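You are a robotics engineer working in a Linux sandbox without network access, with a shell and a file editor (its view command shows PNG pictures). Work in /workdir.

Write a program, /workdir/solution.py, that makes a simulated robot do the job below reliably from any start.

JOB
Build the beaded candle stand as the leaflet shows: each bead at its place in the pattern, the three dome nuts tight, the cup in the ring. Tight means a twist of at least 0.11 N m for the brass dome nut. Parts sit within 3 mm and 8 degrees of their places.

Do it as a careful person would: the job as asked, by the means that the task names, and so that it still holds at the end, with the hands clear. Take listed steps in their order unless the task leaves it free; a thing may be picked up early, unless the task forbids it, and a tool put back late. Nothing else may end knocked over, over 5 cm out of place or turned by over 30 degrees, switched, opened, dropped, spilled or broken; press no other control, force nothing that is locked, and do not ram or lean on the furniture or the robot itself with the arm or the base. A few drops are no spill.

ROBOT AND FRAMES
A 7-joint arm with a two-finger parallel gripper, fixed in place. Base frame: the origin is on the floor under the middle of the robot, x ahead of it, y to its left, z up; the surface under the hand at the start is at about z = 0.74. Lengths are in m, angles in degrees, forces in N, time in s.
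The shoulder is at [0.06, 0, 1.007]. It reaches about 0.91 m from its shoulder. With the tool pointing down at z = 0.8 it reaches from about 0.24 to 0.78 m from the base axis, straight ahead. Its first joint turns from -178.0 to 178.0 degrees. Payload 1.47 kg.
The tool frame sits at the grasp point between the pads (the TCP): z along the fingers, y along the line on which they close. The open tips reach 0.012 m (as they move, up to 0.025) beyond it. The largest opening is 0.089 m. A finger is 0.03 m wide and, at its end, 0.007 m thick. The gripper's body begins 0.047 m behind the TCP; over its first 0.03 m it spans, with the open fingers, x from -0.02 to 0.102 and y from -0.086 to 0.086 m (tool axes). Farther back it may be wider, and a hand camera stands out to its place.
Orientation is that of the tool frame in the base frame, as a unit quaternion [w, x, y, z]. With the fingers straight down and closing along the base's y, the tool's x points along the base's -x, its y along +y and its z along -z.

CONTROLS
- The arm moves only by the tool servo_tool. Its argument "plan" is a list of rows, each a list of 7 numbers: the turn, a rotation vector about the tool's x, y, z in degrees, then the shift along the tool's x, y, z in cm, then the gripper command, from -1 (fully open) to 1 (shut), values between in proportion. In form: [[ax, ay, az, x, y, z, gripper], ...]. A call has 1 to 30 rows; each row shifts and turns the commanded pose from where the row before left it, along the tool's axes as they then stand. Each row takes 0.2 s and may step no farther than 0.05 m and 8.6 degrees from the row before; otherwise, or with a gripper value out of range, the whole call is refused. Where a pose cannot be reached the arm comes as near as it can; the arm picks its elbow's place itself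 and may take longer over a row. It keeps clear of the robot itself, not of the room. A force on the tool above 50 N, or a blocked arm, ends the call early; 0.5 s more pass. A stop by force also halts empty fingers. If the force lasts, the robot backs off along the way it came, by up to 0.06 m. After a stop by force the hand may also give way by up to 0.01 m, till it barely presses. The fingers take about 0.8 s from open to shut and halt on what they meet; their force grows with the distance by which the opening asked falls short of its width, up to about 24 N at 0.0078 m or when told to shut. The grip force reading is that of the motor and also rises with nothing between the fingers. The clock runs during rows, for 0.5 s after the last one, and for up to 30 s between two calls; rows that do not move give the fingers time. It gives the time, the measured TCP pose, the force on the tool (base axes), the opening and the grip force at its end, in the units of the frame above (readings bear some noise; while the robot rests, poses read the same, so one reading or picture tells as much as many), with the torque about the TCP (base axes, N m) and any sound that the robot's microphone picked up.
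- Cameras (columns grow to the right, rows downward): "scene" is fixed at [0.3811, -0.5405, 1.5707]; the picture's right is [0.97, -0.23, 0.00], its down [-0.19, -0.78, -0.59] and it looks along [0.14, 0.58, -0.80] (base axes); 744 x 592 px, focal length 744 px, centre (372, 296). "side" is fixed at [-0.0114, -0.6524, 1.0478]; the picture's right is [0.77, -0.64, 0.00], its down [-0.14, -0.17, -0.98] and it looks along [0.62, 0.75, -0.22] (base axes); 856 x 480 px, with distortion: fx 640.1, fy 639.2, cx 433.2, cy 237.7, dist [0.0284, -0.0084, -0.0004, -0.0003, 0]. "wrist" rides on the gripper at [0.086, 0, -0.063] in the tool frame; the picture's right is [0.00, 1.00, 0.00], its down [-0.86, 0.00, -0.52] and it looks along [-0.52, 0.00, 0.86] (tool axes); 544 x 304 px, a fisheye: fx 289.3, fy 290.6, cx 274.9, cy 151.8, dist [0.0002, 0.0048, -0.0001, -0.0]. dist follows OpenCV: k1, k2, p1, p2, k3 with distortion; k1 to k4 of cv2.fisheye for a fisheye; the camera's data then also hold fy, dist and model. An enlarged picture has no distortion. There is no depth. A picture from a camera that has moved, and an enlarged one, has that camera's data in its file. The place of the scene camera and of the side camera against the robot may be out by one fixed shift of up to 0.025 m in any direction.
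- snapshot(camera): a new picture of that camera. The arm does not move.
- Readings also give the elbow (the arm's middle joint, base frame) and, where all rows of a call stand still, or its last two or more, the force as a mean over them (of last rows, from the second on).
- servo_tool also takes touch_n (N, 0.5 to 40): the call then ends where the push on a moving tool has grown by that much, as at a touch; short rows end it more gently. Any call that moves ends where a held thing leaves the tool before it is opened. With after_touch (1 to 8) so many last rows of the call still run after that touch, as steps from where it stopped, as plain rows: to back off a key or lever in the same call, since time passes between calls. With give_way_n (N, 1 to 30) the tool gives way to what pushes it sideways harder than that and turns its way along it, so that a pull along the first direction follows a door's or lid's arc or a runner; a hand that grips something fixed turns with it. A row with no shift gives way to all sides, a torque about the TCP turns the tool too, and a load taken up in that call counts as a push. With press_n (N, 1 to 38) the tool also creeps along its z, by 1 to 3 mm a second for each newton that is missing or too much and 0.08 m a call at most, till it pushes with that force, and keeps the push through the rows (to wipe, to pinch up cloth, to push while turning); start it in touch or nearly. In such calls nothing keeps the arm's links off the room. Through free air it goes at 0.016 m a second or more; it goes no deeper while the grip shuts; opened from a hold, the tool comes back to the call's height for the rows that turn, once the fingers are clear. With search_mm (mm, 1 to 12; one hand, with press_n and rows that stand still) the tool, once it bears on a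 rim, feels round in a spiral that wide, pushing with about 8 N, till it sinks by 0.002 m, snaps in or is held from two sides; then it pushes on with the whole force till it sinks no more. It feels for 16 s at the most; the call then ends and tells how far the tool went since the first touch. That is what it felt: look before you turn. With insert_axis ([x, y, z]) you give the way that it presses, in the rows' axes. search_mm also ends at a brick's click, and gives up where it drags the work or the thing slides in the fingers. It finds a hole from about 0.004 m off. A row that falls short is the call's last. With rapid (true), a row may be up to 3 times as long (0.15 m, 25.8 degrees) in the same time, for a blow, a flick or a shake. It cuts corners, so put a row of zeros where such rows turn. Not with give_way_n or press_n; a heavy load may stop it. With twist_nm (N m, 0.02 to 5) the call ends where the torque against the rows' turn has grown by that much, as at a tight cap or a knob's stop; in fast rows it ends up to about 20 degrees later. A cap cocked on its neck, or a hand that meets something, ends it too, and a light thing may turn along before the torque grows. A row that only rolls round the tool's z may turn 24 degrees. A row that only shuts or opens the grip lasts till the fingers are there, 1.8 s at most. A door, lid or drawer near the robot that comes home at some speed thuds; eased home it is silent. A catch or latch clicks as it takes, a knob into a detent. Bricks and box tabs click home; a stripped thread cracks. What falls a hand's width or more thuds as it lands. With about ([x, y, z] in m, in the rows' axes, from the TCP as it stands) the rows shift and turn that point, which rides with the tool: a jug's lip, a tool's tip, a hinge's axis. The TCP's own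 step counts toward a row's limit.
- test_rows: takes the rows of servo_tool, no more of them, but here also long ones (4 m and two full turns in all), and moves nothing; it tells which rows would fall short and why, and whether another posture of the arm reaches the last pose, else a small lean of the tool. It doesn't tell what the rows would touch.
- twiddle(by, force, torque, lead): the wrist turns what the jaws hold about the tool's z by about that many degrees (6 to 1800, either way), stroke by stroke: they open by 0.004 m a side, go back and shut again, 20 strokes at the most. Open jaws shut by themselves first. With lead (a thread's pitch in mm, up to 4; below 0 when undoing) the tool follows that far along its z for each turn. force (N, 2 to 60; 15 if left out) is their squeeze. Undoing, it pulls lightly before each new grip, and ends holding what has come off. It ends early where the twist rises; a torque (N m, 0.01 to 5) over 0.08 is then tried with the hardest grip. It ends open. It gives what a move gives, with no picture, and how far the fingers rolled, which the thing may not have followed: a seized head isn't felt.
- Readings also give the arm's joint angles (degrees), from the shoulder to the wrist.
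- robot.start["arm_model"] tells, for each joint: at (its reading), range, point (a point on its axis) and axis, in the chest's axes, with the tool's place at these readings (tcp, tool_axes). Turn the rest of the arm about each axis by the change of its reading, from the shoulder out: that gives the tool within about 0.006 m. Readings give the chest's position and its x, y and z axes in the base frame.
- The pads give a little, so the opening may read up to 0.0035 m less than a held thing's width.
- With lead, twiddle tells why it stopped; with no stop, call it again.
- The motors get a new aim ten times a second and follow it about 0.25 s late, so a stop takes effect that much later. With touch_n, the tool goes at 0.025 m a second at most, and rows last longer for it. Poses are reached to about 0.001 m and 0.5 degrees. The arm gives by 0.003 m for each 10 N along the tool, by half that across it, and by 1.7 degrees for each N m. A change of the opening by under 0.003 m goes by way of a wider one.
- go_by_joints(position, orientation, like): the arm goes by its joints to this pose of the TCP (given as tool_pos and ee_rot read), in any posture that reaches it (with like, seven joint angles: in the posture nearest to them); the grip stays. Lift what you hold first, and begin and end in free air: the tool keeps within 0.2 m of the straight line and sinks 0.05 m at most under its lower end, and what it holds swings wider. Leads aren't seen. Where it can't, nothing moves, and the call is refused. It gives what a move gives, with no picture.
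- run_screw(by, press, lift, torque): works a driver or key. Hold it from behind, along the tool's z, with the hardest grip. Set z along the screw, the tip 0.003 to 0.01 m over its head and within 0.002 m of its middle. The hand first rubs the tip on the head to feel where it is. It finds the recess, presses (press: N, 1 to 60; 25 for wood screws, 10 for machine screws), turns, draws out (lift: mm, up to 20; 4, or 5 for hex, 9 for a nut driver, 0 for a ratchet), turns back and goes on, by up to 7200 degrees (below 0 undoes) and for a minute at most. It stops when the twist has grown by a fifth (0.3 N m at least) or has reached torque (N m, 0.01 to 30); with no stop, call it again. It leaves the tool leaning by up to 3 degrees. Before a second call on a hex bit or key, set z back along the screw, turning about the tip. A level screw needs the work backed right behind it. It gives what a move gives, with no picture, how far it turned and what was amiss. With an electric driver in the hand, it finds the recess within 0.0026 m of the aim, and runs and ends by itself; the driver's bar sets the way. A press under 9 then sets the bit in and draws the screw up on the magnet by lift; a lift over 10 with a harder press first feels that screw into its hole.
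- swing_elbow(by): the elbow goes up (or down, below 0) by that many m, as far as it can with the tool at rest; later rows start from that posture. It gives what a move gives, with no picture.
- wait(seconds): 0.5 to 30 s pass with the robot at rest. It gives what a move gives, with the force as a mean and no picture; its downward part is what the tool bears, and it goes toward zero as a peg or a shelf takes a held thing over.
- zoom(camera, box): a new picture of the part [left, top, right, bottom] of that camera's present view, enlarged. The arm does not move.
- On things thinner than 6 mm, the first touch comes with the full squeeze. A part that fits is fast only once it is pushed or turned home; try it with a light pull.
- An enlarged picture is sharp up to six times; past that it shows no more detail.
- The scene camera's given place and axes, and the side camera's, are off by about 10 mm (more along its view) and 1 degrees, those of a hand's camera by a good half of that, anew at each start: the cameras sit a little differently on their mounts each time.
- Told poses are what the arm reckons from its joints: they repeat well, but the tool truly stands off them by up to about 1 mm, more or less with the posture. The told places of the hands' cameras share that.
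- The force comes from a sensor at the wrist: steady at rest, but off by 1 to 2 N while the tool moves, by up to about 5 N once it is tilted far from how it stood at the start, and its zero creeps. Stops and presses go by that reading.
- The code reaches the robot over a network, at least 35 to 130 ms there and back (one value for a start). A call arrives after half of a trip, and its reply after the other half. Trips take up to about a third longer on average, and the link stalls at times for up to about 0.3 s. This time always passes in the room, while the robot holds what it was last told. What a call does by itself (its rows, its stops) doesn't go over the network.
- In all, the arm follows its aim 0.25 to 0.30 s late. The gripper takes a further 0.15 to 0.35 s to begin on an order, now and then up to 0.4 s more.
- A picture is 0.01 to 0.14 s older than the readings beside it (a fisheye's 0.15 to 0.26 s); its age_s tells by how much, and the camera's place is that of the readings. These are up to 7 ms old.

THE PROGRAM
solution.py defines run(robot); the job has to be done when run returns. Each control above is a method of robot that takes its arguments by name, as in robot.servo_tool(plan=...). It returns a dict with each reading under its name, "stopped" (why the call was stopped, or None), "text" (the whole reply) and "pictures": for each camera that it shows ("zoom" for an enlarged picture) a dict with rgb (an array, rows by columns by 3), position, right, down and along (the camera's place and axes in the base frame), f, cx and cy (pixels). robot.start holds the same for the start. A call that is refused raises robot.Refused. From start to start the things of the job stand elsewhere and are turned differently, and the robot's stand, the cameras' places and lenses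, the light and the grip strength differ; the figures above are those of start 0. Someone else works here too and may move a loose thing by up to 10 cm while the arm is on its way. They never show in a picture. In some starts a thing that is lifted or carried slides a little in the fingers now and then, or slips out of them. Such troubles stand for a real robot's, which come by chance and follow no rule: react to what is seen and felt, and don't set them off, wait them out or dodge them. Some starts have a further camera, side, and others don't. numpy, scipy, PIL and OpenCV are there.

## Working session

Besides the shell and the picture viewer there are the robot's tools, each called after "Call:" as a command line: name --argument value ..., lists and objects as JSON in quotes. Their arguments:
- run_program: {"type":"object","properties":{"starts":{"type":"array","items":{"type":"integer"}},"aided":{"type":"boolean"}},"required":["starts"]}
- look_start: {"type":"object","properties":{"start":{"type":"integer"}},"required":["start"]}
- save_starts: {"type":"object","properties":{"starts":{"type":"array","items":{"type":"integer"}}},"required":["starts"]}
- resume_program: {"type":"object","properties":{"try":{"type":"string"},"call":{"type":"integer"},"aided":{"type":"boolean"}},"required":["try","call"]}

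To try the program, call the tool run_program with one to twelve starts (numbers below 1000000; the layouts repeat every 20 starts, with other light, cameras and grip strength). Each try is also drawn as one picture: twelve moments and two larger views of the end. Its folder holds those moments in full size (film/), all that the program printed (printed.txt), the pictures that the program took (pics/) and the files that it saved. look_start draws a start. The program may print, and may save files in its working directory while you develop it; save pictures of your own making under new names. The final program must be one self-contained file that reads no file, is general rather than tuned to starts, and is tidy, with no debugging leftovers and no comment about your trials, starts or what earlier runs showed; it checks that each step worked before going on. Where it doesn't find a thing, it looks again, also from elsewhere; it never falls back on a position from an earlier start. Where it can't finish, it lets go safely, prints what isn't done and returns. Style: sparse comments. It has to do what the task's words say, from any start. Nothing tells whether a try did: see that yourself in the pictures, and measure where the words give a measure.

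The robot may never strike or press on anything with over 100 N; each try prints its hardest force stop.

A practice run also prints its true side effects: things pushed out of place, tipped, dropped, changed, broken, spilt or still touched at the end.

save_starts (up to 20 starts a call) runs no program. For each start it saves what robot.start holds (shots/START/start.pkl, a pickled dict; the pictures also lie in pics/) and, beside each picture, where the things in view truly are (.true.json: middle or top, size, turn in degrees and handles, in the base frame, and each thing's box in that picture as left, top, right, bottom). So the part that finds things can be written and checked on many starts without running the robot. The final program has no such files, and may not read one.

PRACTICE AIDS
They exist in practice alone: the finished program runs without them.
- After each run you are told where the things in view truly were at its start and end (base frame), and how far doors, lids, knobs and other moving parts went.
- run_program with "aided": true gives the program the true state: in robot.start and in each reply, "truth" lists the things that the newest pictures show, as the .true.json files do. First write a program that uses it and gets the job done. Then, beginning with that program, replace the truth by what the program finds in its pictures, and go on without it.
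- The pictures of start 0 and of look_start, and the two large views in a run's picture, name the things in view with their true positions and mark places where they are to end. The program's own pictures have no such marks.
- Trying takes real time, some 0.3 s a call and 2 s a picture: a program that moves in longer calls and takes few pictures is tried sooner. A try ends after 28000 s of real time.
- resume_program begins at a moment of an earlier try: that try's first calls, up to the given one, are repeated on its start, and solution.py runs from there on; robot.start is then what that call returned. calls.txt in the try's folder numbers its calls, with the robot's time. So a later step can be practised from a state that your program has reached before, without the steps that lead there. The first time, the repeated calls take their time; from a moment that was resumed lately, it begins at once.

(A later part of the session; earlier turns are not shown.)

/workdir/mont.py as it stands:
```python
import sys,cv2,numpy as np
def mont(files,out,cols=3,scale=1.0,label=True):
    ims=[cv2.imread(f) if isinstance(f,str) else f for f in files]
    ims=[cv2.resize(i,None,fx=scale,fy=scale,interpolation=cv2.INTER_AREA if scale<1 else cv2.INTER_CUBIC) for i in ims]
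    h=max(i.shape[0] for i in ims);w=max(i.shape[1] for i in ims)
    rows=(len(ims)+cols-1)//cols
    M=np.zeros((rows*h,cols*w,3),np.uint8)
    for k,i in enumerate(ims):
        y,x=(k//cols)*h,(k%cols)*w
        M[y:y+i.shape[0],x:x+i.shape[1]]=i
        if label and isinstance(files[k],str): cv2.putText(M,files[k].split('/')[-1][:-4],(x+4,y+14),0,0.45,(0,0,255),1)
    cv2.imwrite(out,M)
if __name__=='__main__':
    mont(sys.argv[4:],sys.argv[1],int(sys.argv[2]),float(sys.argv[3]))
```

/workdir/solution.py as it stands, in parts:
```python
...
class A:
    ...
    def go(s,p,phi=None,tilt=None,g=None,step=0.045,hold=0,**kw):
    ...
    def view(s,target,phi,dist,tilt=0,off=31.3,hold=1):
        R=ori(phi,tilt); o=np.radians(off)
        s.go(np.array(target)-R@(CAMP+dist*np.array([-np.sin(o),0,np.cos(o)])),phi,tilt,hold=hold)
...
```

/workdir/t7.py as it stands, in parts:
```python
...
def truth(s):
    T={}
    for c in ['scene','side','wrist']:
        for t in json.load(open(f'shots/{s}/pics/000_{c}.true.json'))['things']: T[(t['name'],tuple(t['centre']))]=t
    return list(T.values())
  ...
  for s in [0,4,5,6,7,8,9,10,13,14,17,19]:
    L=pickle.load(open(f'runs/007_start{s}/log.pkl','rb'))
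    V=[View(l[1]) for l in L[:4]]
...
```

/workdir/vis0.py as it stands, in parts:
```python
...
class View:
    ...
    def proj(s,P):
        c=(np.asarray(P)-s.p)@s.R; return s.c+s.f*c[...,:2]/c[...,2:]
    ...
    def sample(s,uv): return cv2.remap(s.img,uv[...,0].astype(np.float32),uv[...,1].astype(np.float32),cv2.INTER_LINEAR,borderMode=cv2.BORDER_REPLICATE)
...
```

View /workdir/tmp/m.png

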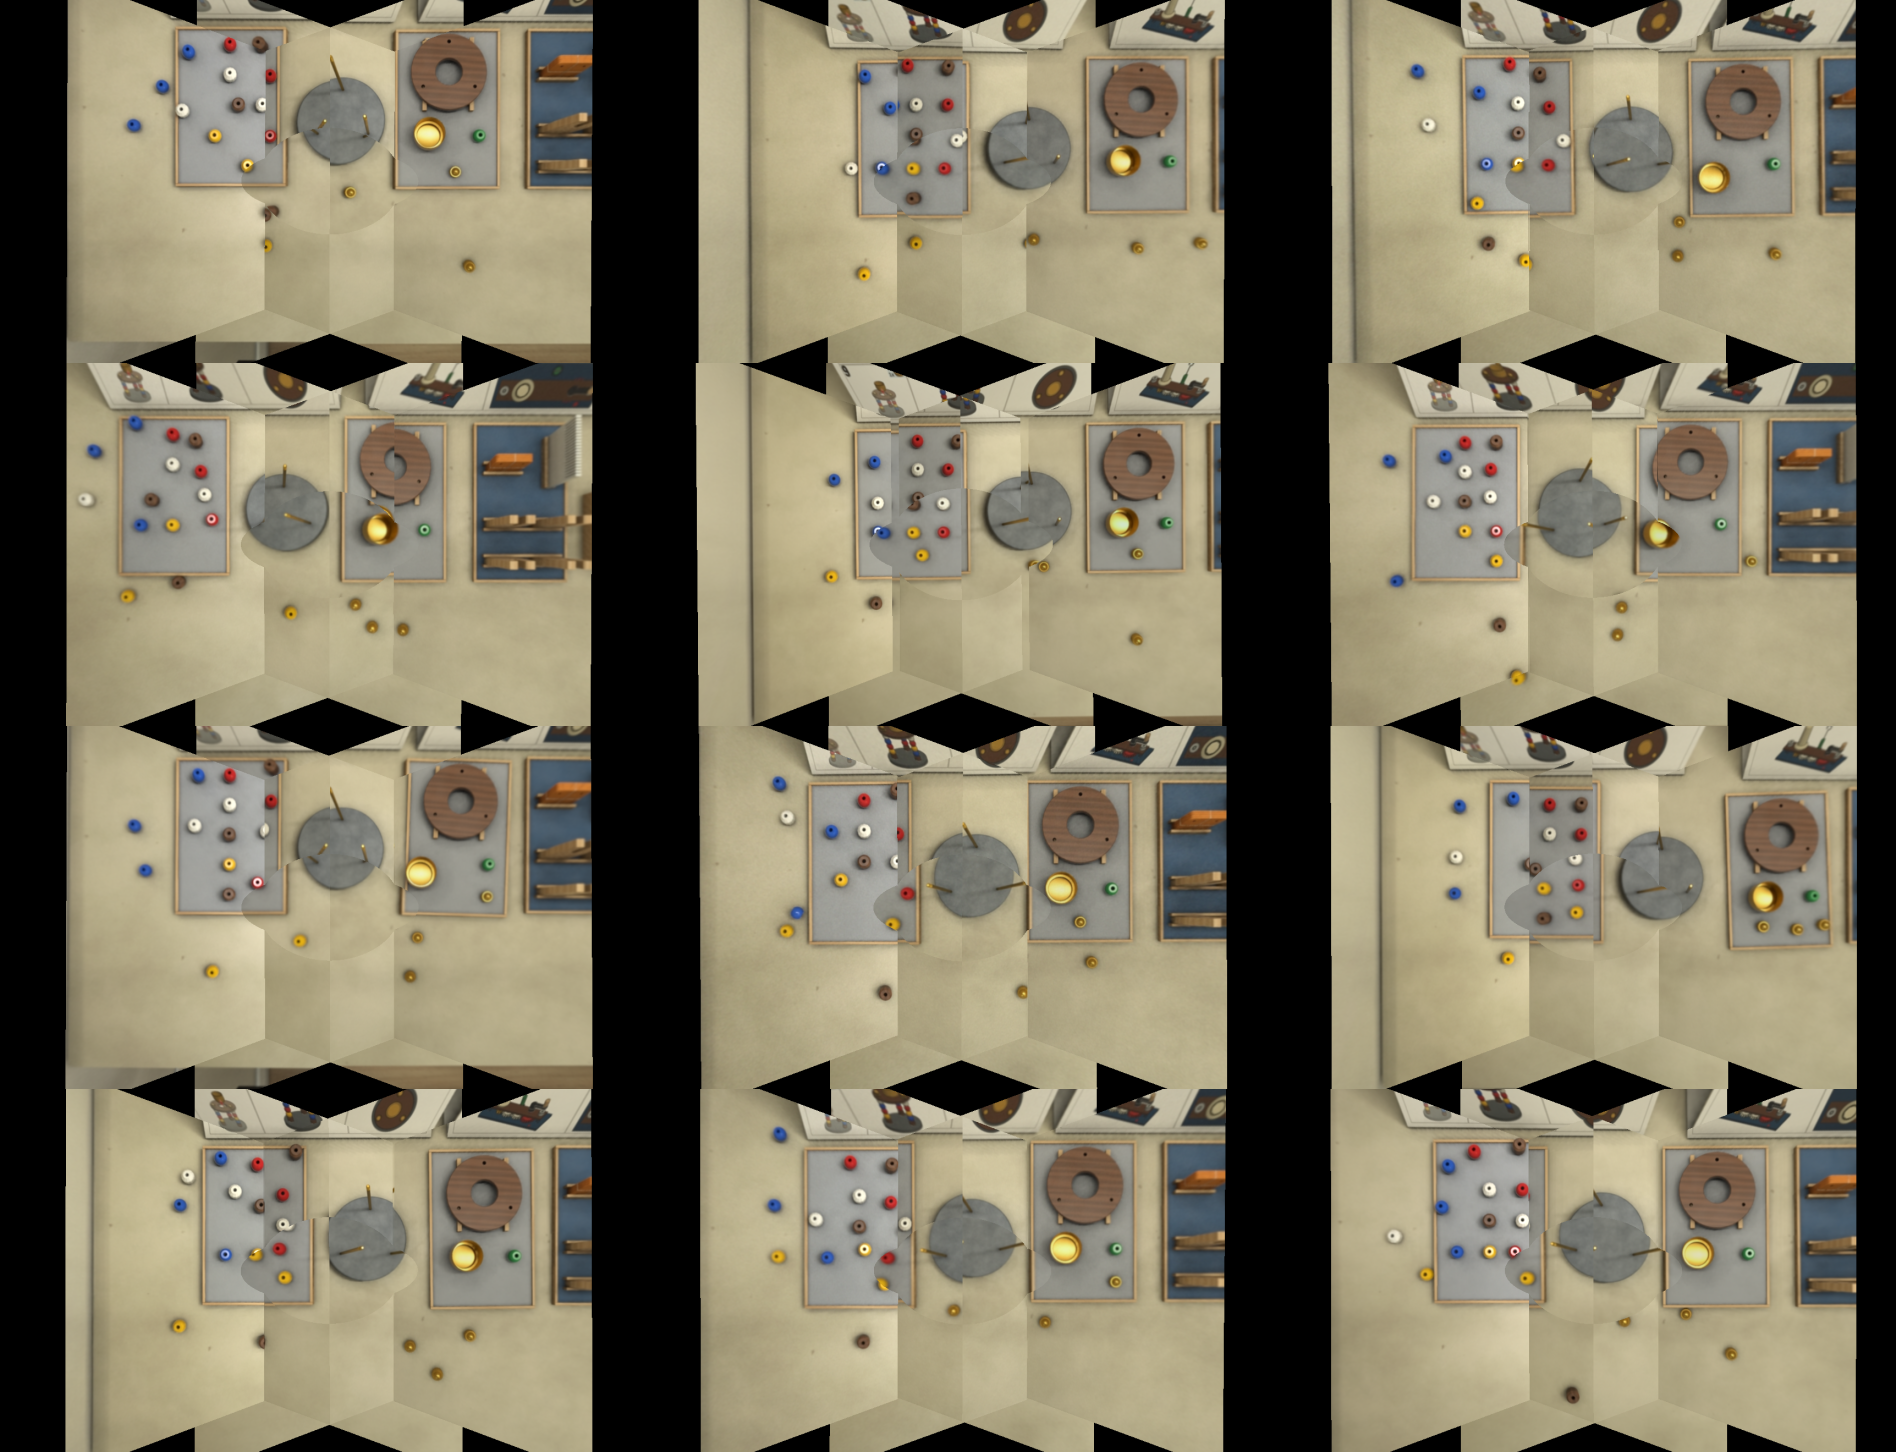

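```bash
cd /workdir; cat > t8.py <<'EOF'
from t7 import *
C={};pts=[]
for s in [0,4,5,6,7,8,9,10,13,14,17,19]:
    L=pickle.load(open(f'runs/007_start{s}/log.pkl','rb'))
    V=[View(l[1]) for l in L[:4]]
    for v in V:
        uv=v.proj(P); ok=(uv>0).all(2)&(uv[...,0]<543)&(uv[...,1]<325)
        im=v.sample(uv); ref=np.median(im[ok&(X<0.48)&(X>0.33)],0); im=im/ref*[180,170,135]
        r=[t for t in truth(s) if 'ring' in t['name']][0]['centre']
        pts.append(im[ok&(X<r[0]+0.08)&(Y>r[1]-0.12)&(X>0.28)][::2])
p=np.concatenate(pts)+6; a=np.log(p[:,0]/p[:,1]); b=np.log(p[:,2]/p[:,1])
S=300;i=((a+1.2)*S).astype(int).clip(0,959);j=((b+2.2)*S).astype(int).clip(0,959)
N=np.zeros((960,960));np.add.at(N,(j,i),1);M=np.zeros((960,960,3));np.add.at(M,(j,i),p)
N2=cv2.blur(N,(5,5));M=cv2.blur(M,(5,5))/np.maximum(N2,1e-6)[...,None]
w=np.clip(np.log1p(N2)/1.5,0,1)[...,None];M=(M*w+255*(1-w)).clip(0,255).astype(np.uint8)[:,:,::-1].copy()
for t in np.arange(-2,2.01,0.25):
    x=int((t+1.2)*S);y=int((t+2.2)*S)
    cv2.line(M,(x,0),(x,960),(200,200,200));cv2.putText(M,f'{t}',(x,12),0,.4,(0,0,0));cv2.line(M,(0,y),(960,y),(200,200,200));cv2.putText(M,f'{t}',(0,y),0,.4,(0,0,0))
cv2.imwrite('tmp/m.png',M)
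EOF
python3 t8.py
```

```text
(no output)
```

View /workdir/tmp/m.png

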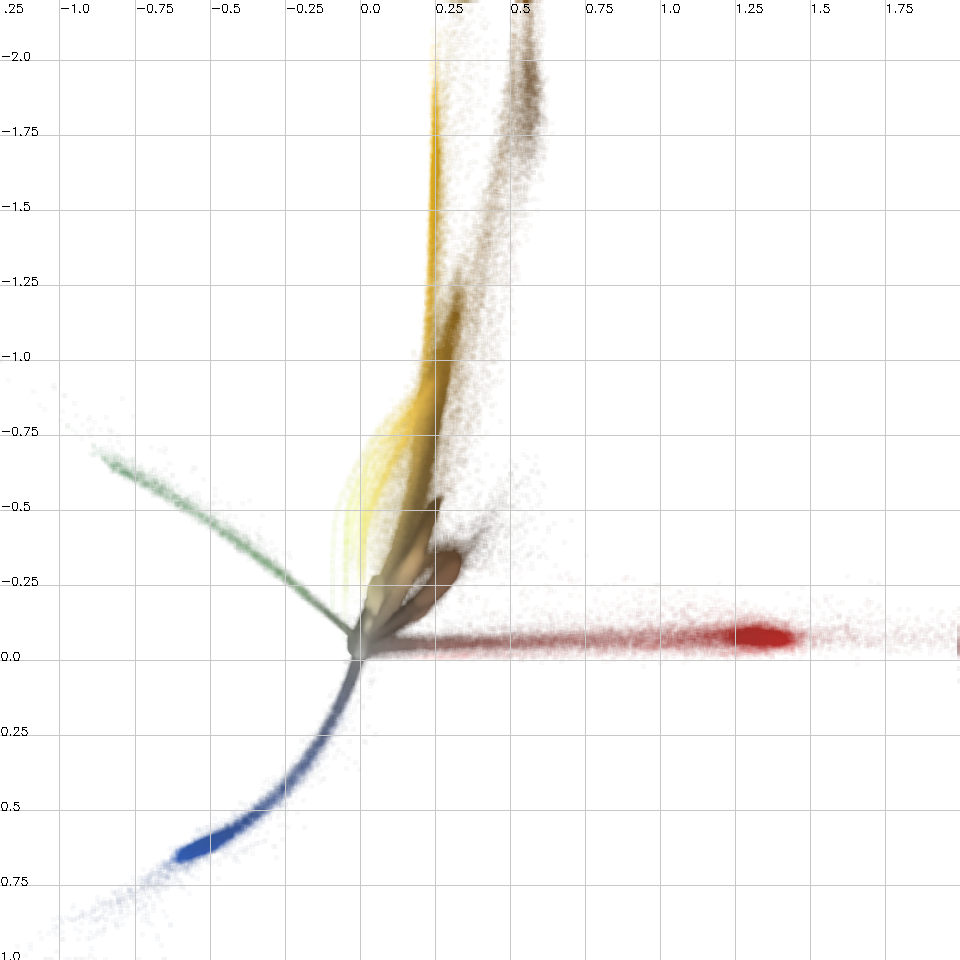

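```bash
cd /workdir; mkdir -p src
cat > src/a_model.py <<'EOF'
"""Builds the beaded candle stand: beads layer by layer, ring, dome nuts, cup."""
from collections import namedtuple

import cv2
import numpy as np
from scipy.optimize import least_squares
from scipy.spatial.transform import Rotation

# The leaflet's steps 2 to 6, for the front right, front left and back rod.
PATTERN = (
    ("brown", "brown", "brown"),
    ("blue", "yellow", "red"),
    ("yellow", "red", "blue"),
    ("red", "blue", "yellow"),
    ("white", "white", "white"),
)
ROD_ANGLES = (-120, 120, 0)

MM = 0.001
UP = np.array([0.0, 0.0, 1.0])
TABLE_Z = 0.74
FELT_Z = TABLE_Z + 8 * MM
RIM_Z = TABLE_Z + 12 * MM
BASE_RADIUS, BASE_HEIGHT = 75 * MM, 20 * MM
ROD_CIRCLE, ROD_TOP = 52 * MM, 123 * MM
RING_BORE = 24 * MM
CUP_FOOT = 8 * MM


class Failure(Exception):
    """A step that could not be done."""


class Pose(namedtuple("Pose", "p R")):
    def __call__(self, points):
        return np.asarray(points) @ self.R.T + self.p

    def __matmul__(self, other):
        return Pose(self(other.p), self.R @ other.R)

    def inverse(self):
        return Pose(-self.p @ self.R, self.R.T)

    def shifted(self, by):
        return Pose(self.p + by, self.R)


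def turn(axis, degrees):
    return Rotation.from_euler(axis, degrees, degrees=True).as_matrix()


def rotation(vector):
    return cv2.Rodrigues(np.array(vector, float))[0]


def rotation_vector(R):
    return Rotation.from_matrix(R).as_rotvec()


def unit(v):
    return v / np.linalg.norm(v, axis=-1, keepdims=True)


def flat(v):
    return np.linalg.norm(np.asarray(v)[..., :2], axis=-1)


def at_height(p, z):
    return np.array([p[0], p[1], z])


def heading(v):
    return np.degrees(np.arctan2(v[1], v[0]))


def lean(R):
    return np.degrees(np.arccos(np.clip(R[2, 2], -1, 1)))


def wrap(angle, period=360):
    return (angle + period / 2) % period - period / 2


def circle(radius, z=0.0, n=48):
    a = np.arange(n) * 2 * np.pi / n
    return np.c_[radius * np.cos(a), radius * np.sin(a), np.full(n, z)]


def lathe(profile_mm, n=48):
    return np.concatenate([circle(r * MM, z * MM, n) for r, z in profile_mm])


RODS = np.array([turn("z", a) @ [ROD_CIRCLE, 0, 0] for a in ROD_ANGLES])

# A convex piece whose outline shows as an edge. face is +-1 for a circle on a top or bottom face.
Piece = namedtuple("Piece", "points colour face", defaults=(0,))
# depth: how far below the part's middle the finger tips go.
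Kind = namedtuple("Kind", "radius half depth colour pieces")


def bead_kind(colour, profile, n=48):
    body = lathe(profile + [(r, -z) for r, z in profile], n)
    pieces = [Piece(body, colour)]
    for face in (1, -1):
        pieces.append(Piece(lathe([(2.95, 8.1 * face)]), "hole", face))
        if colour == "white":
            pieces.append(Piece(lathe([(profile[-1][0], 9 * face)], n), "edge", face))
    return Kind(11.5 * MM, 9 * MM, 6.8 * MM, colour, pieces)


BALL = [(np.sqrt(11.5 ** 2 - z ** 2), z) for z in np.linspace(0, 9, 9)]
DOME = [(8 * np.cos(a), 10 - 9 + 8 * np.sin(a)) for a in np.linspace(0, 1.55, 9)]
KINDS = {
    "red": bead_kind("red", BALL),
    "blue": bead_kind("blue", BALL),
    "yellow": bead_kind("gold", BALL),
    "green": bead_kind("green", BALL),
    "brown": bead_kind("brown", [(11.5, 5.7), (8.55, 9)]),
    "white": bead_kind("white", [(11.7, 4.0), (7.05, 9)], 12),
    "nut": Kind(10.5 * MM, 9 * MM, 6.8 * MM, "gold",
                [Piece(lathe([(10.0, -9), (10.4, -8.3), (10.4, 0)] + DOME), "gold")]),
    "cup": Kind(26.3 * MM, 17 * MM, -1 * MM, "gold",
                [Piece(lathe([(22.5, -17), (26.3, -9), (26.3, 17)], 72), "gold")]),
    "ring": Kind(66 * MM, 4 * MM, 10 * MM, "brown",
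                 [Piece(lathe([(65.5, -4), (66, -3.5), (66, 3.5), (65.5, 4)], 120), "brown"),
                  Piece(circle(RING_BORE, 4 * MM), "edge", 1)]
                 + [Piece(rod + circle(3.33 * MM, 4 * MM), "hole", 1) for rod in RODS]),
}
BEADS = ("red", "blue", "yellow", "green", "brown", "white")
BASE = Piece(lathe([(75, 0), (75, BASE_HEIGHT / MM - 1), (74, BASE_HEIGHT / MM)], 120), "grey")


def rod_piece(length, at=np.zeros(3)):
    """The free end of a rod, with its tip at the given place."""
    return Piece(at + lathe([(2.48, -length / MM), (2.48, -1.4), (1.5, 0)], 24), "gold")


def lowest_point(kind, R):
    """How far a part so turned reaches below its middle."""
    return -(KINDS[kind].pieces[0].points @ R[2]).min()
EOF
cat > src/b_vision.py <<'EOF'


# ---------------------------------------------------------------- pictures

TABLE_COLOUR = np.array([180.0, 170.0, 135.0])


def ramp(x, zero, one):
    return np.clip((x - zero) / (one - zero), 0, 1)


def chroma(rgb):
    log = np.log(rgb + 6)
    return log[..., 0] - log[..., 1], log[..., 2] - log[..., 1]


def likeness(rgb, colour):
    """From 0 to 1, how well white-balanced pixels match a colour."""
    a, b = chroma(rgb)
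    if colour == "red":
        return ramp(a + 1.2 * np.minimum(b, 0), 0.1, 0.5)
    if colour == "blue":
        return ramp(b, 0.05, 0.35)
    if colour == "green":
        return ramp(np.maximum(a, b), -0.08, -0.25)
    if colour == "gold":
        return ramp(b, -0.42, -0.72)
    if colour == "brown":
        return (ramp(a, 0.09, 0.16) * ramp(a + 0.65 * b, -0.04, 0.0)
                * ramp(a + 1.2 * b, 0.18, 0.08))
    if colour == "grey":
        return ramp(b - a, -0.2, -0.13) * ramp(b - a, 0.2, 0.1)
    return ramp(np.hypot(a - 0.03, b + 0.14), 0.2, 0.12)


def contrast(inside, outside, colour):
    """From 0 to 1, how much two colours look like the sides of such a piece's edge."""
    if colour == "hole":
        return ramp(np.log((outside.max(-1) + 6) / (inside.max(-1) + 6)), 0.05, 0.45)
    if colour in ("edge", "white"):
        return ramp(np.abs(np.log((outside + 15) / (inside + 15))).max(-1), 0.02, 0.12)
    return ramp(likeness(inside, colour) - likeness(outside, colour), 0.0, 0.7)


class View:
    """A picture of the hand camera, without distortion."""

    def __init__(self, picture, hand, mount, gain):
        self.raw = cv2.GaussianBlur(picture["rgb"].astype(np.float32), (0, 0), 0.9)
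        self.f = picture["f"]
        self.centre = np.array([picture["cx"], picture["cy"]]) - 0.5
        self.size = np.array(self.raw.shape[1::-1])
        self.hand = hand
        self.adjust(mount, gain)

    def adjust(self, mount, gain):
        self.camera = self.hand @ mount
        self.rgb = self.raw * np.float32(gain)

    def project(self, points):
        c = (np.asarray(points) - self.camera.p) @ self.camera.R
        return self.centre + self.f * c[..., :2] / np.maximum(c[..., 2:], 1e-3)

    def scale(self, point):
        return self.f / ((point - self.camera.p) @ self.camera.R[:, 2])

    def contains(self, uv, margin=2):
        return ((uv > margin) & (uv < self.size - 1 - margin)).all(-1)

    def above_fingers(self, points):
        d = (points - self.camera.p) @ self.hand.R
        tip = self.hand.inverse()(self.camera.p) - [19 * MM, 0, 26 * MM]
        return d[..., 0] / d[..., 2] > tip[0] / tip[2]

    def along_ray(self, point, z):
        d = point - self.camera.p
        return self.camera.p + d * (z - self.camera.p[2]) / d[2]

    def sample(self, uv, image=None):
        uv = np.asarray(uv, np.float32)
        grid = uv.reshape(len(uv), -1, 2)
        image = self.rgb if image is None else image
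        out = cv2.remap(image, grid, None, cv2.INTER_LINEAR, borderMode=cv2.BORDER_REPLICATE)
        return out.reshape(uv.shape[:-1] + (3,))


# ---------------------------------------------------------------- fitting shapes to edges

Fit = namedtuple("Fit", "pose support score")


def outlines(view, pieces, pose, keep=None):
    """For each visible piece: its index, points on its outline and the outward normals."""
    for index, piece in enumerate(pieces):
        world = pose(piece.points)
        if piece.face and piece.face * pose.R[:, 2] @ unit(view.camera.p - world[0]) < 0.25:
            continue
        uv = view.project(world)
        hull = cv2.convexHull(uv.astype(np.float32), returnPoints=False)[:, 0]
        hull = np.r_[hull, hull[0]]
        sides = np.diff(uv[hull], axis=0)
        run = np.r_[0, np.cumsum(np.linalg.norm(sides, axis=1))]
        count = 36 if piece.colour == "hole" else 100
        s = (np.arange(count) + 0.5) / count * run[-1]
        k = np.searchsorted(run, s) - 1
        w = ((s - run[k]) / (run[k + 1] - run[k]))[:, None]
        points = piece.points[hull[k]] * (1 - w) + piece.points[hull[k + 1]] * w
        normals = unit(sides[k][:, ::-1] * [1, -1])
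        seen = view.contains(view.project(pose(points)), 5)
        if keep is not None:
            seen &= keep(pose(points))
        if seen.any():
            yield index, points[seen], normals[seen]


def find_edges(view, uv, normals, colour, reach):
    """The likeliest edge within reach pixels along each normal, and its weight."""
    side = 3
    t = np.arange(-np.ceil(reach) - side, np.ceil(reach) + side + 1)
    rgb = view.sample(uv[:, None] + t[:, None] * normals[:, None])
    weight = contrast(rgb[:, :-2 * side], rgb[:, 2 * side:], colour)
    slope = np.linalg.norm(rgb[:, side + 1:1 - side] - rgb[:, side - 1:-side - 1], axis=2)
    t = t[side:-side]
    rank = np.sqrt(slope) * (weight + 0.02) * np.exp(-0.5 * (t / reach) ** 2)
    rows, k = np.arange(len(uv)), np.clip(rank.argmax(1), 1, len(t) - 2)
    a, b, c = slope[rows, k - 1], slope[rows, k], slope[rows, k + 1]
    offset = t[k] + np.clip(0.5 * (a - c) / np.minimum(a - 2 * b + c, -1e-6), -1, 1)
    return uv + offset[:, None] * normals, weight[rows, k]


def slide_to_match(view, pieces, pose, reach, keep=None):
    """Shifts the shape across the line of sight, by up to reach, to where it matches best."""
    scale = view.scale(pose.p)
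    step = max(2.0, reach * scale / 16)
    image = cv2.GaussianBlur(view.rgb, (0, 0), step / 2)
    ticks = np.arange(-16, 17) * step
    ticks = ticks[np.abs(ticks) <= reach * scale + 1]
    shifts = np.stack(np.meshgrid(ticks, ticks), -1).reshape(-1, 2)
    total = -0.05 * (flat(shifts) / (reach * scale)) ** 2
    for index, points, normals in outlines(view, pieces, pose, keep):
        uv = view.project(pose(points))[::2] + shifts[:, None]
        across = 1.5 * step * normals[::2]
        colour = pieces[index].colour
        match = contrast(view.sample(uv - across, image), view.sample(uv + across, image), colour)
        total = total + match.mean(1)
    return pose.shifted(view.camera.R[:, :2] @ shifts[total.argmax()] / scale)


def fit_shape(view, pieces, pose, spread, reach, axes=np.eye(3), keep=None, slack=1.5):
    """Refines a pose. spread: how far it may be off, in mm along and degrees about the axes."""
    sigma = np.r_[np.array(spread[:3]) * MM, np.radians(spread[3:])]

    def posed(x):
        x = x * sigma
        return Pose(pose.p + axes @ x[:3], rotation(axes @ x[3:]) @ pose.R)

    x = np.zeros(6)
    for span in np.geomspace(max(4.0, reach * view.scale(pose.p)), 2 * slack, 5):
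        found = []
        for index, points, normals in outlines(view, pieces, posed(x), keep):
            uv = view.project(posed(x)(points))
            edges = find_edges(view, uv, normals, pieces[index].colour, span)
            found.append((np.full(len(uv), index), points, normals, *edges))
        if not found:
            return Fit(pose, np.zeros(len(pieces)), 0.0)
        owner, points, normals, edges, weight = map(np.concatenate, zip(*found))

        def misfit(x):
            return ((view.project(posed(x)(points)) - edges) * normals).sum(1)

        r = misfit(x)
        J = np.stack([(misfit(x + d) - r) / 0.01 for d in 0.01 * np.eye(6)], 1)
        for _ in range(4):
            w = weight / (1 + (r / (0.3 * span)) ** 2)
            x = x - np.linalg.solve(J.T * w @ J + np.eye(6), J.T @ (w * r) + x)
            r = misfit(x)
    good = ramp(weight, 0.1, 0.5) * np.exp(-0.5 * (r / slack) ** 2)
    support = [good[owner == i].mean() if (owner == i).any() else 0.0 for i in range(len(pieces))]
    return Fit(posed(x), np.array(support), (good - 0.4).sum() / 100)


def gold_kind(rgb):
    """Yellow paint is purer than brass."""
    a, b = chroma(rgb)
    deep = b <= np.percentile(b, 35)
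    return "yellow" if np.median(a[deep] / -b[deep]) < 0.21 else "nut"


def looks_like(view, kind, pose):
    k = KINDS[kind]
    disc = np.concatenate([circle(k.radius * share) for share in (0.55, 0.65, 0.75)])
    uv = view.project(pose.p + disc @ (pose.R if kind == "ring" else view.camera.R).T)
    uv = uv[view.contains(uv)]
    if len(uv) < 50:
        return False
    rgb = view.sample(uv)
    if likeness(rgb, k.colour).mean() < (0.8 if kind == "white" else 0.4):
        return False
    return kind not in ("yellow", "nut") or gold_kind(rgb) == kind


def fit_part(view, kind, pose, spread, reach, axes=np.eye(3), keep=None):
    """Finds a part near a pose and fits it."""
    pieces = KINDS[kind].pieces
    while reach > 3 * MM:
        pose = slide_to_match(view, pieces, pose, reach, keep)
        reach /= 3
    spins = (0, 10, 20) if kind == "white" else (0,)
    slack = max(1.5, 0.3 * MM * view.scale(pose.p)) if kind == "nut" else 1.5
    fits = [fit_shape(view, pieces, Pose(pose.p, pose.R @ turn("z", spin)), spread,
                      0.15 * KINDS[kind].radius, axes, keep, slack) for spin in spins]
    return max(fits, key=lambda fit: fit.score)


def convincing(view, kind, fit):
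    return fit.support[0] > 0.45 and looks_like(view, kind, fit.pose)


def find_part(view, kind, near, reach=15 * MM):
    """The pose of a loose bead, nut or cup, upright or not, or None."""
    best = fit_part(view, kind, Pose(near, np.eye(3)), (10, 10, 10, 0.3, 0.3, 20), reach)
    sure = best.support[0] > 0.8 if kind not in BEADS else best.support[1] > 0.6
    if kind != "cup" and not (sure and convincing(view, kind, best)):
        pieces = KINDS[kind].pieces
        middle = slide_to_match(view, pieces[:1], Pose(near, np.eye(3)), reach).p
        fits = [fit_part(view, kind, Pose(middle, turn("z", a) @ turn("y", tilt)),
                         (10, 10, 10, 15, 15, 15), 4 * MM)
                for tilt in ((50, 85) if kind in BEADS else (90, 135))
                for a in range(0, 360, 24)]
        fallen = max(fits, key=lambda fit: fit.score)
        if fallen.score > best.score + 0.08:
            best = fallen
    if not convincing(view, kind, best):
        return None
    if kind in BEADS and best.pose.R[2, 2] < 0:
        return Pose(best.pose.p, best.pose.R @ turn("x", 180))
    return best.pose


def find_ring(view, near):
    pieces = KINDS["ring"].pieces
    pose = slide_to_match(view, pieces[:1], Pose(near, np.eye(3)), 25 * MM)
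    pose = fit_shape(view, pieces[:2], pose, (10, 10, 10, 0.5, 0.5, 0.01), 5 * MM).pose
    brightness = view.sample(view.project(pose(circle(ROD_CIRCLE, 4 * MM, 360)))).sum(1)
    folded = np.tile(np.log(brightness + 10).reshape(3, 120).sum(0), 3)
    angle = np.convolve(folded, np.ones(5), "same")[120:240].argmin()
    pose = Pose(pose.p, pose.R @ turn("z", wrap(angle, 120)))
    fit = fit_shape(view, pieces, pose, (5, 5, 5, 2, 2, 3), 2 * MM)
    return fit.pose if fit.support[0] > 0.4 and np.median(fit.support[2:]) > 0.5 else None


def stand_pieces(covered):
    """The base and its rods, which are covered up to that height over the table."""
    return [BASE] + [rod_piece(ROD_TOP - covered, rod + ROD_TOP * UP) for rod in RODS]


def find_bare_stand(view, near):
    """The stand's full pose as a camera sees it whose mount is still unknown, or None."""
    pose = slide_to_match(view, [BASE], Pose(near, np.eye(3)), 35 * MM)
    pose = fit_shape(view, [BASE], pose, (15, 15, 15, 0.05, 0.05, 0.01), 8 * MM).pose
    gold = cv2.GaussianBlur(likeness(view.rgb, "gold"), (0, 0), 5)
    gold = np.dstack([gold] * 3)
    rods = RODS[:, None] + np.linspace(BASE_HEIGHT, ROD_TOP, 20)[:, None] * UP
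    turned = [Pose(pose.p, pose.R @ turn("z", a)) for a in range(-60, 60, 2)]
    pose = max(turned, key=lambda q: np.sqrt(view.sample(view.project(q(rods)), gold)).sum())
    for reach in (10 * MM, 4 * MM):
        fit = fit_shape(view, stand_pieces(BASE_HEIGHT), pose, (10, 10, 10, 2, 2, 4), reach)
        pose = fit.pose
    return pose if fit.support.min() > 0.45 else None


def solve_mount(views, poses, told):
    """The camera's true mount and the stand's place, from views of it all round."""
    marks = np.r_[RODS + BASE_HEIGHT * UP, RODS + ROD_TOP * UP]
    seen = [view.camera.inverse()(pose(marks)) for view, pose in zip(views, poses)]

    def unpack(x):
        return (Pose(told.p + x[:3], told.R @ rotation(x[3:6])),
                Pose(at_height(x[6:8], TABLE_Z), rotation(x[8] * UP)))

    def misfit(x):
        mount, stand = unpack(x)
        errors = [(view.hand @ mount)(c) - stand(marks) for view, c in zip(views, seen)]
        return np.r_[np.ravel(errors), 0.02 * x[:3], 0.02 * x[3:6]] / MM

    guess = np.r_[np.zeros(6), poses[0].p[:2], np.radians(heading(poses[0].R[:, 0]))]
    result = least_squares(misfit, guess, x_scale=MM)
    return *unpack(result.x), np.sqrt(np.mean(result.fun ** 2)) * MM


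# ---------------------------------------------------------------- maps from above

Thing = namedtuple("Thing", "kind p")


def disc(diameter):
    return cv2.getStructuringElement(cv2.MORPH_ELLIPSE, (diameter, diameter))


def spots(score, inner, outer, threshold):
    """Middles of the patches that fill a disc of the inner diameter but not the outer one."""
    band = disc(outer + 10).astype(np.float32) - np.pad(disc(outer), 5)
    core = np.pad(disc(inner), (outer + 10 - inner) // 2).astype(np.float32)
    response = cv2.filter2D(score, -1, core / core.sum() - band / band.sum())
    response = cv2.GaussianBlur(response, (0, 0), 2.5)
    peaks = (response > threshold) & (response == cv2.dilate(response, np.ones((inner, inner))))
    return np.argwhere(peaks)


class Map:
    """A view laid flat at the height of the parts, a pixel to the millimetre."""
    CORNER = np.array([0.18, -0.70, RIM_Z])
    GRID = CORNER + np.moveaxis(np.mgrid[:720, :1400, :1][..., 0], 0, -1) * MM

    def __init__(self, view):
        self.view = view
        uv = view.project(self.GRID)
        self.valid = view.contains(uv) & view.above_fingers(self.GRID)
        self.rgb = view.sample(uv)

    def covers(self, p, radius):
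        rim = at_height(p, RIM_Z) + circle(radius, n=8)
        return (self.view.contains(self.view.project(rim)) & self.view.above_fingers(rim)).all()

    def things(self):
        if not self.valid.any():
            return []
        left, top, width, height = cv2.boundingRect(self.valid.astype(np.uint8))
        window = np.s_[top:top + height, left:left + width]
        rgb, valid, grid = self.rgb[window], self.valid[window], self.GRID[window]
        found = []

        def filled(score, size):
            return cv2.morphologyEx((score * valid).astype(np.float32), cv2.MORPH_CLOSE, disc(size))

        def add(kind, cells, radius):
            for i, j in cells:
                name = kind or gold_kind(rgb[max(i - 8, 0):i + 9, max(j - 8, 0):j + 9])
                taken = any(flat(t.p - grid[i, j]) < (36 if t.kind == "cup" else 15) * MM
                            for t in found if t.kind not in ("base", "ring"))
                if self.covers(grid[i, j], radius) and not taken:
                    found.append(Thing(name, grid[i, j]))

        gold, brown = likeness(rgb, "gold"), likeness(rgb, "brown")
        add("base", spots(filled(likeness(rgb, "grey"), 15), 141, 171, 0.7), 0.05)
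        add("ring", spots(filled(brown, 15), 125, 145, 0.6), 0.05)
        add("cup", spots(filled(gold, 31), 47, 71, 0.7), 0.025)
        add(None, spots(filled(gold, 15), 17, 31, 0.55), 0.012)
        for colour in ("red", "blue", "green", "brown"):
            add(colour, spots(filled(likeness(rgb, colour), 15), 17, 31, 0.55), 0.012)
        blue = cv2.morphologyEx(np.log(rgb[..., 2] + 6), cv2.MORPH_CLOSE, disc(11))
        bright = ramp(cv2.morphologyEx(blue, cv2.MORPH_TOPHAT, disc(29)), 0.08, 0.28)
        add("white", spots(bright * filled(likeness(rgb, "white"), 3), 15, 29, 0.55), 0.014)
        return found


def find_trays(maps):
    """The felt floors of the trays, each as (pose, half sizes)."""
    felt = sum(likeness(m.rgb, "grey") * m.valid for m in maps)
    felt = felt / np.maximum(sum(m.valid.astype(int) for m in maps), 1)
    mask = cv2.morphologyEx((felt > 0.5).astype(np.uint8), cv2.MORPH_OPEN, disc(3))
    trays = []
    for contour in cv2.findContours(mask, cv2.RETR_EXTERNAL, cv2.CHAIN_APPROX_NONE)[0]:
        cells = np.ascontiguousarray(contour[:, 0, ::-1])
        middle, size, angle = cv2.minAreaRect(cells)
        if min(size) < 120 or cv2.contourArea(cv2.convexHull(cells)) < 0.88 * size[0] * size[1]:
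            continue
        R = turn("z", wrap(angle, 90))
        local = (cells - middle) @ R[:2, :2]
        low, high = (np.array([np.median(c[np.abs(c - end(c)) < 6]) for c in local.T])
                     for end in (np.min, np.max))
        centre = Map.CORNER + np.r_[middle + R[:2, :2] @ (low + high) / 2, 0] * MM
        trays.append((Pose(centre, R), ((high - low) / 2 + 1) * MM))
    return trays
EOF
cat > off.py <<'EOF'
import pickle,json,time,glob,mont
for f in sorted(glob.glob('/workdir/src/[a-e]_*.py')): exec(compile(open(f).read(),f,'exec'))
np.set_printoptions(suppress=True,linewidth=170,legacy='1.25')
M0=Rotation.from_matrix(np.array([[0,1,0],[-0.855,0,-0.5186],[-0.5186,0,0.855]]).T).as_matrix()
TOLD=Pose(np.array([0.0863,0,-0.064]),M0)
FIX10=Pose(TOLD.p+M0@[-0.00166,-0.00252,0.00926]+[0,0,0.001],M0@rotation([-0.01646,0.00039,-0.00299]))
def mk(p,r,mount=TOLD,gain=np.ones(3)):
    R=Rotation.from_matrix(np.array([p['right'],p['down'],p['along']]).T).as_matrix()
    return View(p,Pose(np.array(r['tool_pos']),R@M0.T),mount,gain)
def truth(s):
    T={}
    for c in ['scene','side','wrist']:
        for t in json.load(open(f'shots/{s%20}/pics/000_{c}.true.json'))['things']: T[(t['name'],tuple(t['centre']))]=t
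    return [({'wooden':'ring'}.get(t['name'].split()[0],t['name'].split()[0]),np.array(t['centre'])) for t in T.values()]
def draw(v,pieces,pose,im=None,keep=None):
    im=v.rgb.clip(0,255).astype(np.uint8)[:,:,::-1].copy() if im is None else im
    if pose is not None:
        for i,P,n in outlines(v,pieces,pose,keep):
            for u in v.project(pose(P)): cv2.circle(im,(int(round(u[0])),int(round(u[1]))),1,(255,0,255),-1)
    return im
EOF
cat > t9.py <<'EOF'
from off import *
for s in [0,4,5,6,7,8,9,10,13,14,17,19]:
    L=pickle.load(open(f'runs/007_start{s}/log.pkl','rb')); t0=time.time()
    V=[mk(l[1],l[2],FIX10 if s==10 else TOLD) for l in L[:4]]
    Ms=[Map(v) for v in V]
    ref=np.median(np.concatenate([m.rgb[m.valid&(Map.GRID[...,0]<0.48)] for m in Ms]),0); g=TABLE_COLOUR/ref; g/=g[1]
    for v in V: v.adjust(FIX10 if s==10 else TOLD,g)
    Ms=[Map(v) for v in V]; T=truth(s); out=[];miss=[];oth=[]
    for m in Ms:
        th=m.things()
        for k,c in T:
            if m.covers(c,0.03 if k!='ring' else 0.07) and not any(t.kind==k and flat(t.p-c)<0.02 for t in th): miss.append((k,c))
        for t in th:
            if t.kind in('nut','cup','base','green'): oth.append(t.kind[0])
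            elif not any(t.kind==k and flat(t.p-c)<0.02 for k,c in T): out.append((t.kind,t.p[:2].round(2).tolist()))
    print(s,g.round(2),'miss',miss,'false',out,''.join(sorted(oth)),[(p.p[:2].round(3).tolist(),round(heading(p.R[:,0]),1),(h*2000).round().tolist()) for p,h in find_trays(Ms)],round(time.time()-t0,1))
EOF
python3 t9.py
```

```text
0 [1.01 1.   0.95] miss [('yellow', array([0.574, 0.154, 0.757]))] false [('yellow', [0.63, -0.27]), ('brown', [0.88, -0.42]), ('white', [0.67, -0.19]), ('white', [0.85, 0.13])] bbcnnnnnn [([0.685, 0.18], 0.0, [277.0, 188.0]), ([0.68, -0.215], 0.0, [278.0, 178.0])] 1.3
4 [0.99 1.   0.97] miss [('yellow', array([0.578, 0.085, 0.757]))] false [('white', [0.8, 0.08]), ('brown', [0.82, -0.09]), ('brown', [0.82, -0.12]), ('brown', [0.86, -0.14]), ('red', [0.82, -0.41]), ('brown', [0.83, -0.43]), ('brown', [0.84, -0.39]), ('brown', [0.85, -0.36]), ('white', [0.62, -0.31]), ('white', [0.8, -0.39]), ('white', [0.8, -0.37])] bcgnnnnn [([0.634, -0.319], 0.3, [273.0, 174.0]), ([0.628, 0.084], 0.2, [265.0, 183.0])] 1.2
5 [0.99 1.   0.99] miss [] false [('red', [0.82, -0.36]), ('brown', [0.83, -0.38]), ('brown', [0.84, -0.35]), ('brown', [0.84, -0.33]), ('white', [0.8, -0.35]), ('white', [0.8, -0.32]), ('brown', [0.82, -0.1]), ('brown', [0.82, -0.12]), ('brown', [0.87, -0.14]), ('white', [0.58, -0.18]), ('white', [0.68, -0.19]), ('white', [0.71, -0.19]), ('white', [0.8, -0.13]), ('white', [0.76, 0.13]), ('white', [0.8, 0.17]), ('white', [0.8, 0.03]), ('white', [0.8, 0.08])] bbcgnnnnnnn [([0.634, 0.137], 0.6, [275.0, 188.0]), ([0.63, -0.269], 0.7, [277.0, 178.0])] 1.1
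6 [0.96 1.   1.01] miss [] false [('brown', [0.82, -0.32]), ('brown', [0.82, -0.38]), ('brown', [0.84, -0.33]), ('yellow', [0.58, -0.18]), ('brown', [0.84, -0.2]), ('brown', [0.84, -0.16]), ('white', [0.61, -0.11]), ('white', [0.8, -0.19]), ('white', [0.8, -0.18]), ('brown', [0.83, 0.09]), ('white', [0.81, 0.09]), ('brown', [0.86, 0.36]), ('white', [0.74, 0.26]), ('white', [0.76, 0.25]), ('white', [0.8, 0.33]), ('white', [0.8, 0.36]), ('white', [0.8, 0.24]), ('white', [0.84, 0.36])] bccggnnnnnnnn [([0.638, 0.283], 0.0, [276.0, 185.0]), ([0.626, -0.119], 0.0, [278.0, 172.0])] 1.1
7 [0.9  1.   1.04] miss [] false [('red', [0.82, -0.4]), ('brown', [0.83, -0.42]), ('brown', [0.84, -0.39]), ('brown', [0.85, -0.35]), ('white', [0.8, -0.39]), ('brown', [0.82, -0.14]), ('brown', [0.82, -0.17]), ('brown', [0.85, -0.15]), ('white', [0.58, -0.19]), ('white', [0.8, 0.02]), ('brown', [0.83, 0.14]), ('white', [0.55, 0.08]), ('white', [0.75, 0.02]), ('white', [0.78, 0.11]), ('white', [0.78, 0.14]), ('white', [0.78, 0.03])] bcgnnnnn [([0.637, -0.314], 0.5, [268.0, 171.0]), ([0.624, 0.083], 0.6, [264.0, 178.0])] 1.1
8 [0.95 1.   1.02] miss [] false [('red', [0.82, -0.26]), ('brown', [0.7, -0.4]), ('brown', [0.83, -0.38]), ('brown', [0.85, -0.39]), ('brown', [0.81, -0.02]), ('brown', [0.83, 0.15]), ('brown', [0.86, 0.15]), ('brown', [0.86, 0.19]), ('white', [0.79, 0.17]), ('white', [0.83, 0.17]), ('brown', [0.83, 0.27]), ('white', [0.79, 0.26]), ('white', [0.79, 0.29]), ('white', [0.79, 0.17])] bbcgnnnnnnnn [([0.636, -0.173], -0.3, [274.0, 179.0]), ([0.625, 0.232], 0.0, [270.0, 183.0])] 1.1
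9 [1.   1.   0.94] miss [('yellow', array([0.628, 0.185, 0.757]))] false [('brown', [0.87, -0.42]), ('white', [0.72, -0.15]), ('white', [0.75, -0.15]), ('white', [0.84, 0.12])] bbccgnnnnnnn [([0.679, 0.18], -0.5, [271.0, 187.0]), ([0.676, -0.233], -1.5, [272.0, 175.0])] 1.1
10 [1.   1.   0.97] miss [] false [('white', [0.8, 0.21]), ('white', [0.8, 0.24]), ('brown', [0.85, 0.1]), ('white', [0.5, 0.14]), ('white', [0.79, 0.21]), ('white', [0.8, 0.08]), ('white', [0.8, 0.13]), ('white', [0.84, 0.13]), ('brown', [0.82, -0.08]), ('brown', [0.82, -0.05]), ('white', [0.55, -0.22]), ('white', [0.67, -0.14]), ('white', [0.8, -0.08]), ('red', [0.82, -0.31]), ('brown', [0.82, -0.42]), ('brown', [0.83, -0.33]), ('brown', [0.84, -0.43]), ('white', [0.8, -0.3]), ('white', [0.8, -0.27]), ('white', [0.82, -0.45])] bbccgnnnn [([0.63, -0.221], 0.4, [274.0, 177.0]), ([0.63, 0.185], 0.0, [275.0, 187.0])] 1.2
13 [1. 1. 1.] miss [] false [('red', [0.81, -0.42]), ('brown', [0.82, -0.43]), ('brown', [0.83, -0.4]), ('brown', [0.84, -0.36]), ('white', [0.53, -0.3]), ('white', [0.6, -0.33]), ('brown', [0.82, -0.08]), ('brown', [0.82, -0.1]), ('white', [0.81, 0.11]), ('white', [0.81, 0.22])] bcgnnnnn [([0.637, 0.086], 0.0, [275.0, 184.0]), ([0.617, -0.337], 1.8, [273.0, 174.0])] 1.2
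14 [1.01 1.   0.97] miss [] false [('red', [0.82, -0.36]), ('brown', [0.83, -0.38]), ('brown', [0.84, -0.35]), ('brown', [0.84, -0.33]), ('white', [0.61, -0.26]), ('brown', [0.82, -0.1]), ('brown', [0.82, -0.12]), ('brown', [0.86, -0.14]), ('white', [0.58, -0.19]), ('white', [0.67, -0.19]), ('white', [0.7, -0.19]), ('white', [0.8, 0.03]), ('white', [0.8, -0.12]), ('white', [0.58, 0.11]), ('white', [0.8, 0.16]), ('white', [0.8, 0.02]), ('white', [0.8, 0.19]), ('white', [0.8, 0.07]), ('white', [0.83, 0.19])] bcgnnnnnn [([0.632, 0.136], 0.0, [277.0, 178.0]), ([0.626, -0.277], 0.6, [279.0, 179.0])] 1.2
17 [0.96 1.   0.99] miss [('yellow', array([0.592, 0.176, 0.757]))] false [('red', [0.83, -0.31]), ('brown', [0.83, -0.43]), ('brown', [0.84, -0.33]), ('white', [0.81, -0.3]), ('white', [0.82, -0.28]), ('white', [0.63, -0.2]), ('white', [0.68, -0.14]), ('white', [0.72, -0.14]), ('brown', [0.84, 0.11]), ('brown', [0.86, 0.11]), ('brown', [0.87, 0.15]), ('white', [0.5, 0.15]), ('white', [0.61, 0.19]), ('white', [0.8, 0.08]), ('white', [0.8, 0.13]), ('white', [0.84, 0.13]), ('white', [0.8, 0.24]), ('white', [0.8, 0.21])] bbcgnnnnnnn [([0.639, -0.222], 0.0, [281.0, 178.0]), ([0.628, 0.187], 0.0, [279.0, 185.0])] 1.2
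19 [1.01 1.   0.98] miss [('yellow', array([0.578, 0.185, 0.757]))] false [('brown', [0.87, 0.17]), ('white', [0.58, 0.18]), ('white', [0.82, 0.19]), ('white', [0.87, 0.19]), ('white', [0.68, -0.14]), ('white', [0.71, -0.14]), ('red', [0.82, -0.31]), ('brown', [0.83, -0.33]), ('white', [0.84, -0.43])] bbcgnnnnnnn [([0.639, 0.191], 0.4, [284.0, 186.0]), ([0.629, -0.225], 0.5, [282.0, 177.0])] 1.2
```

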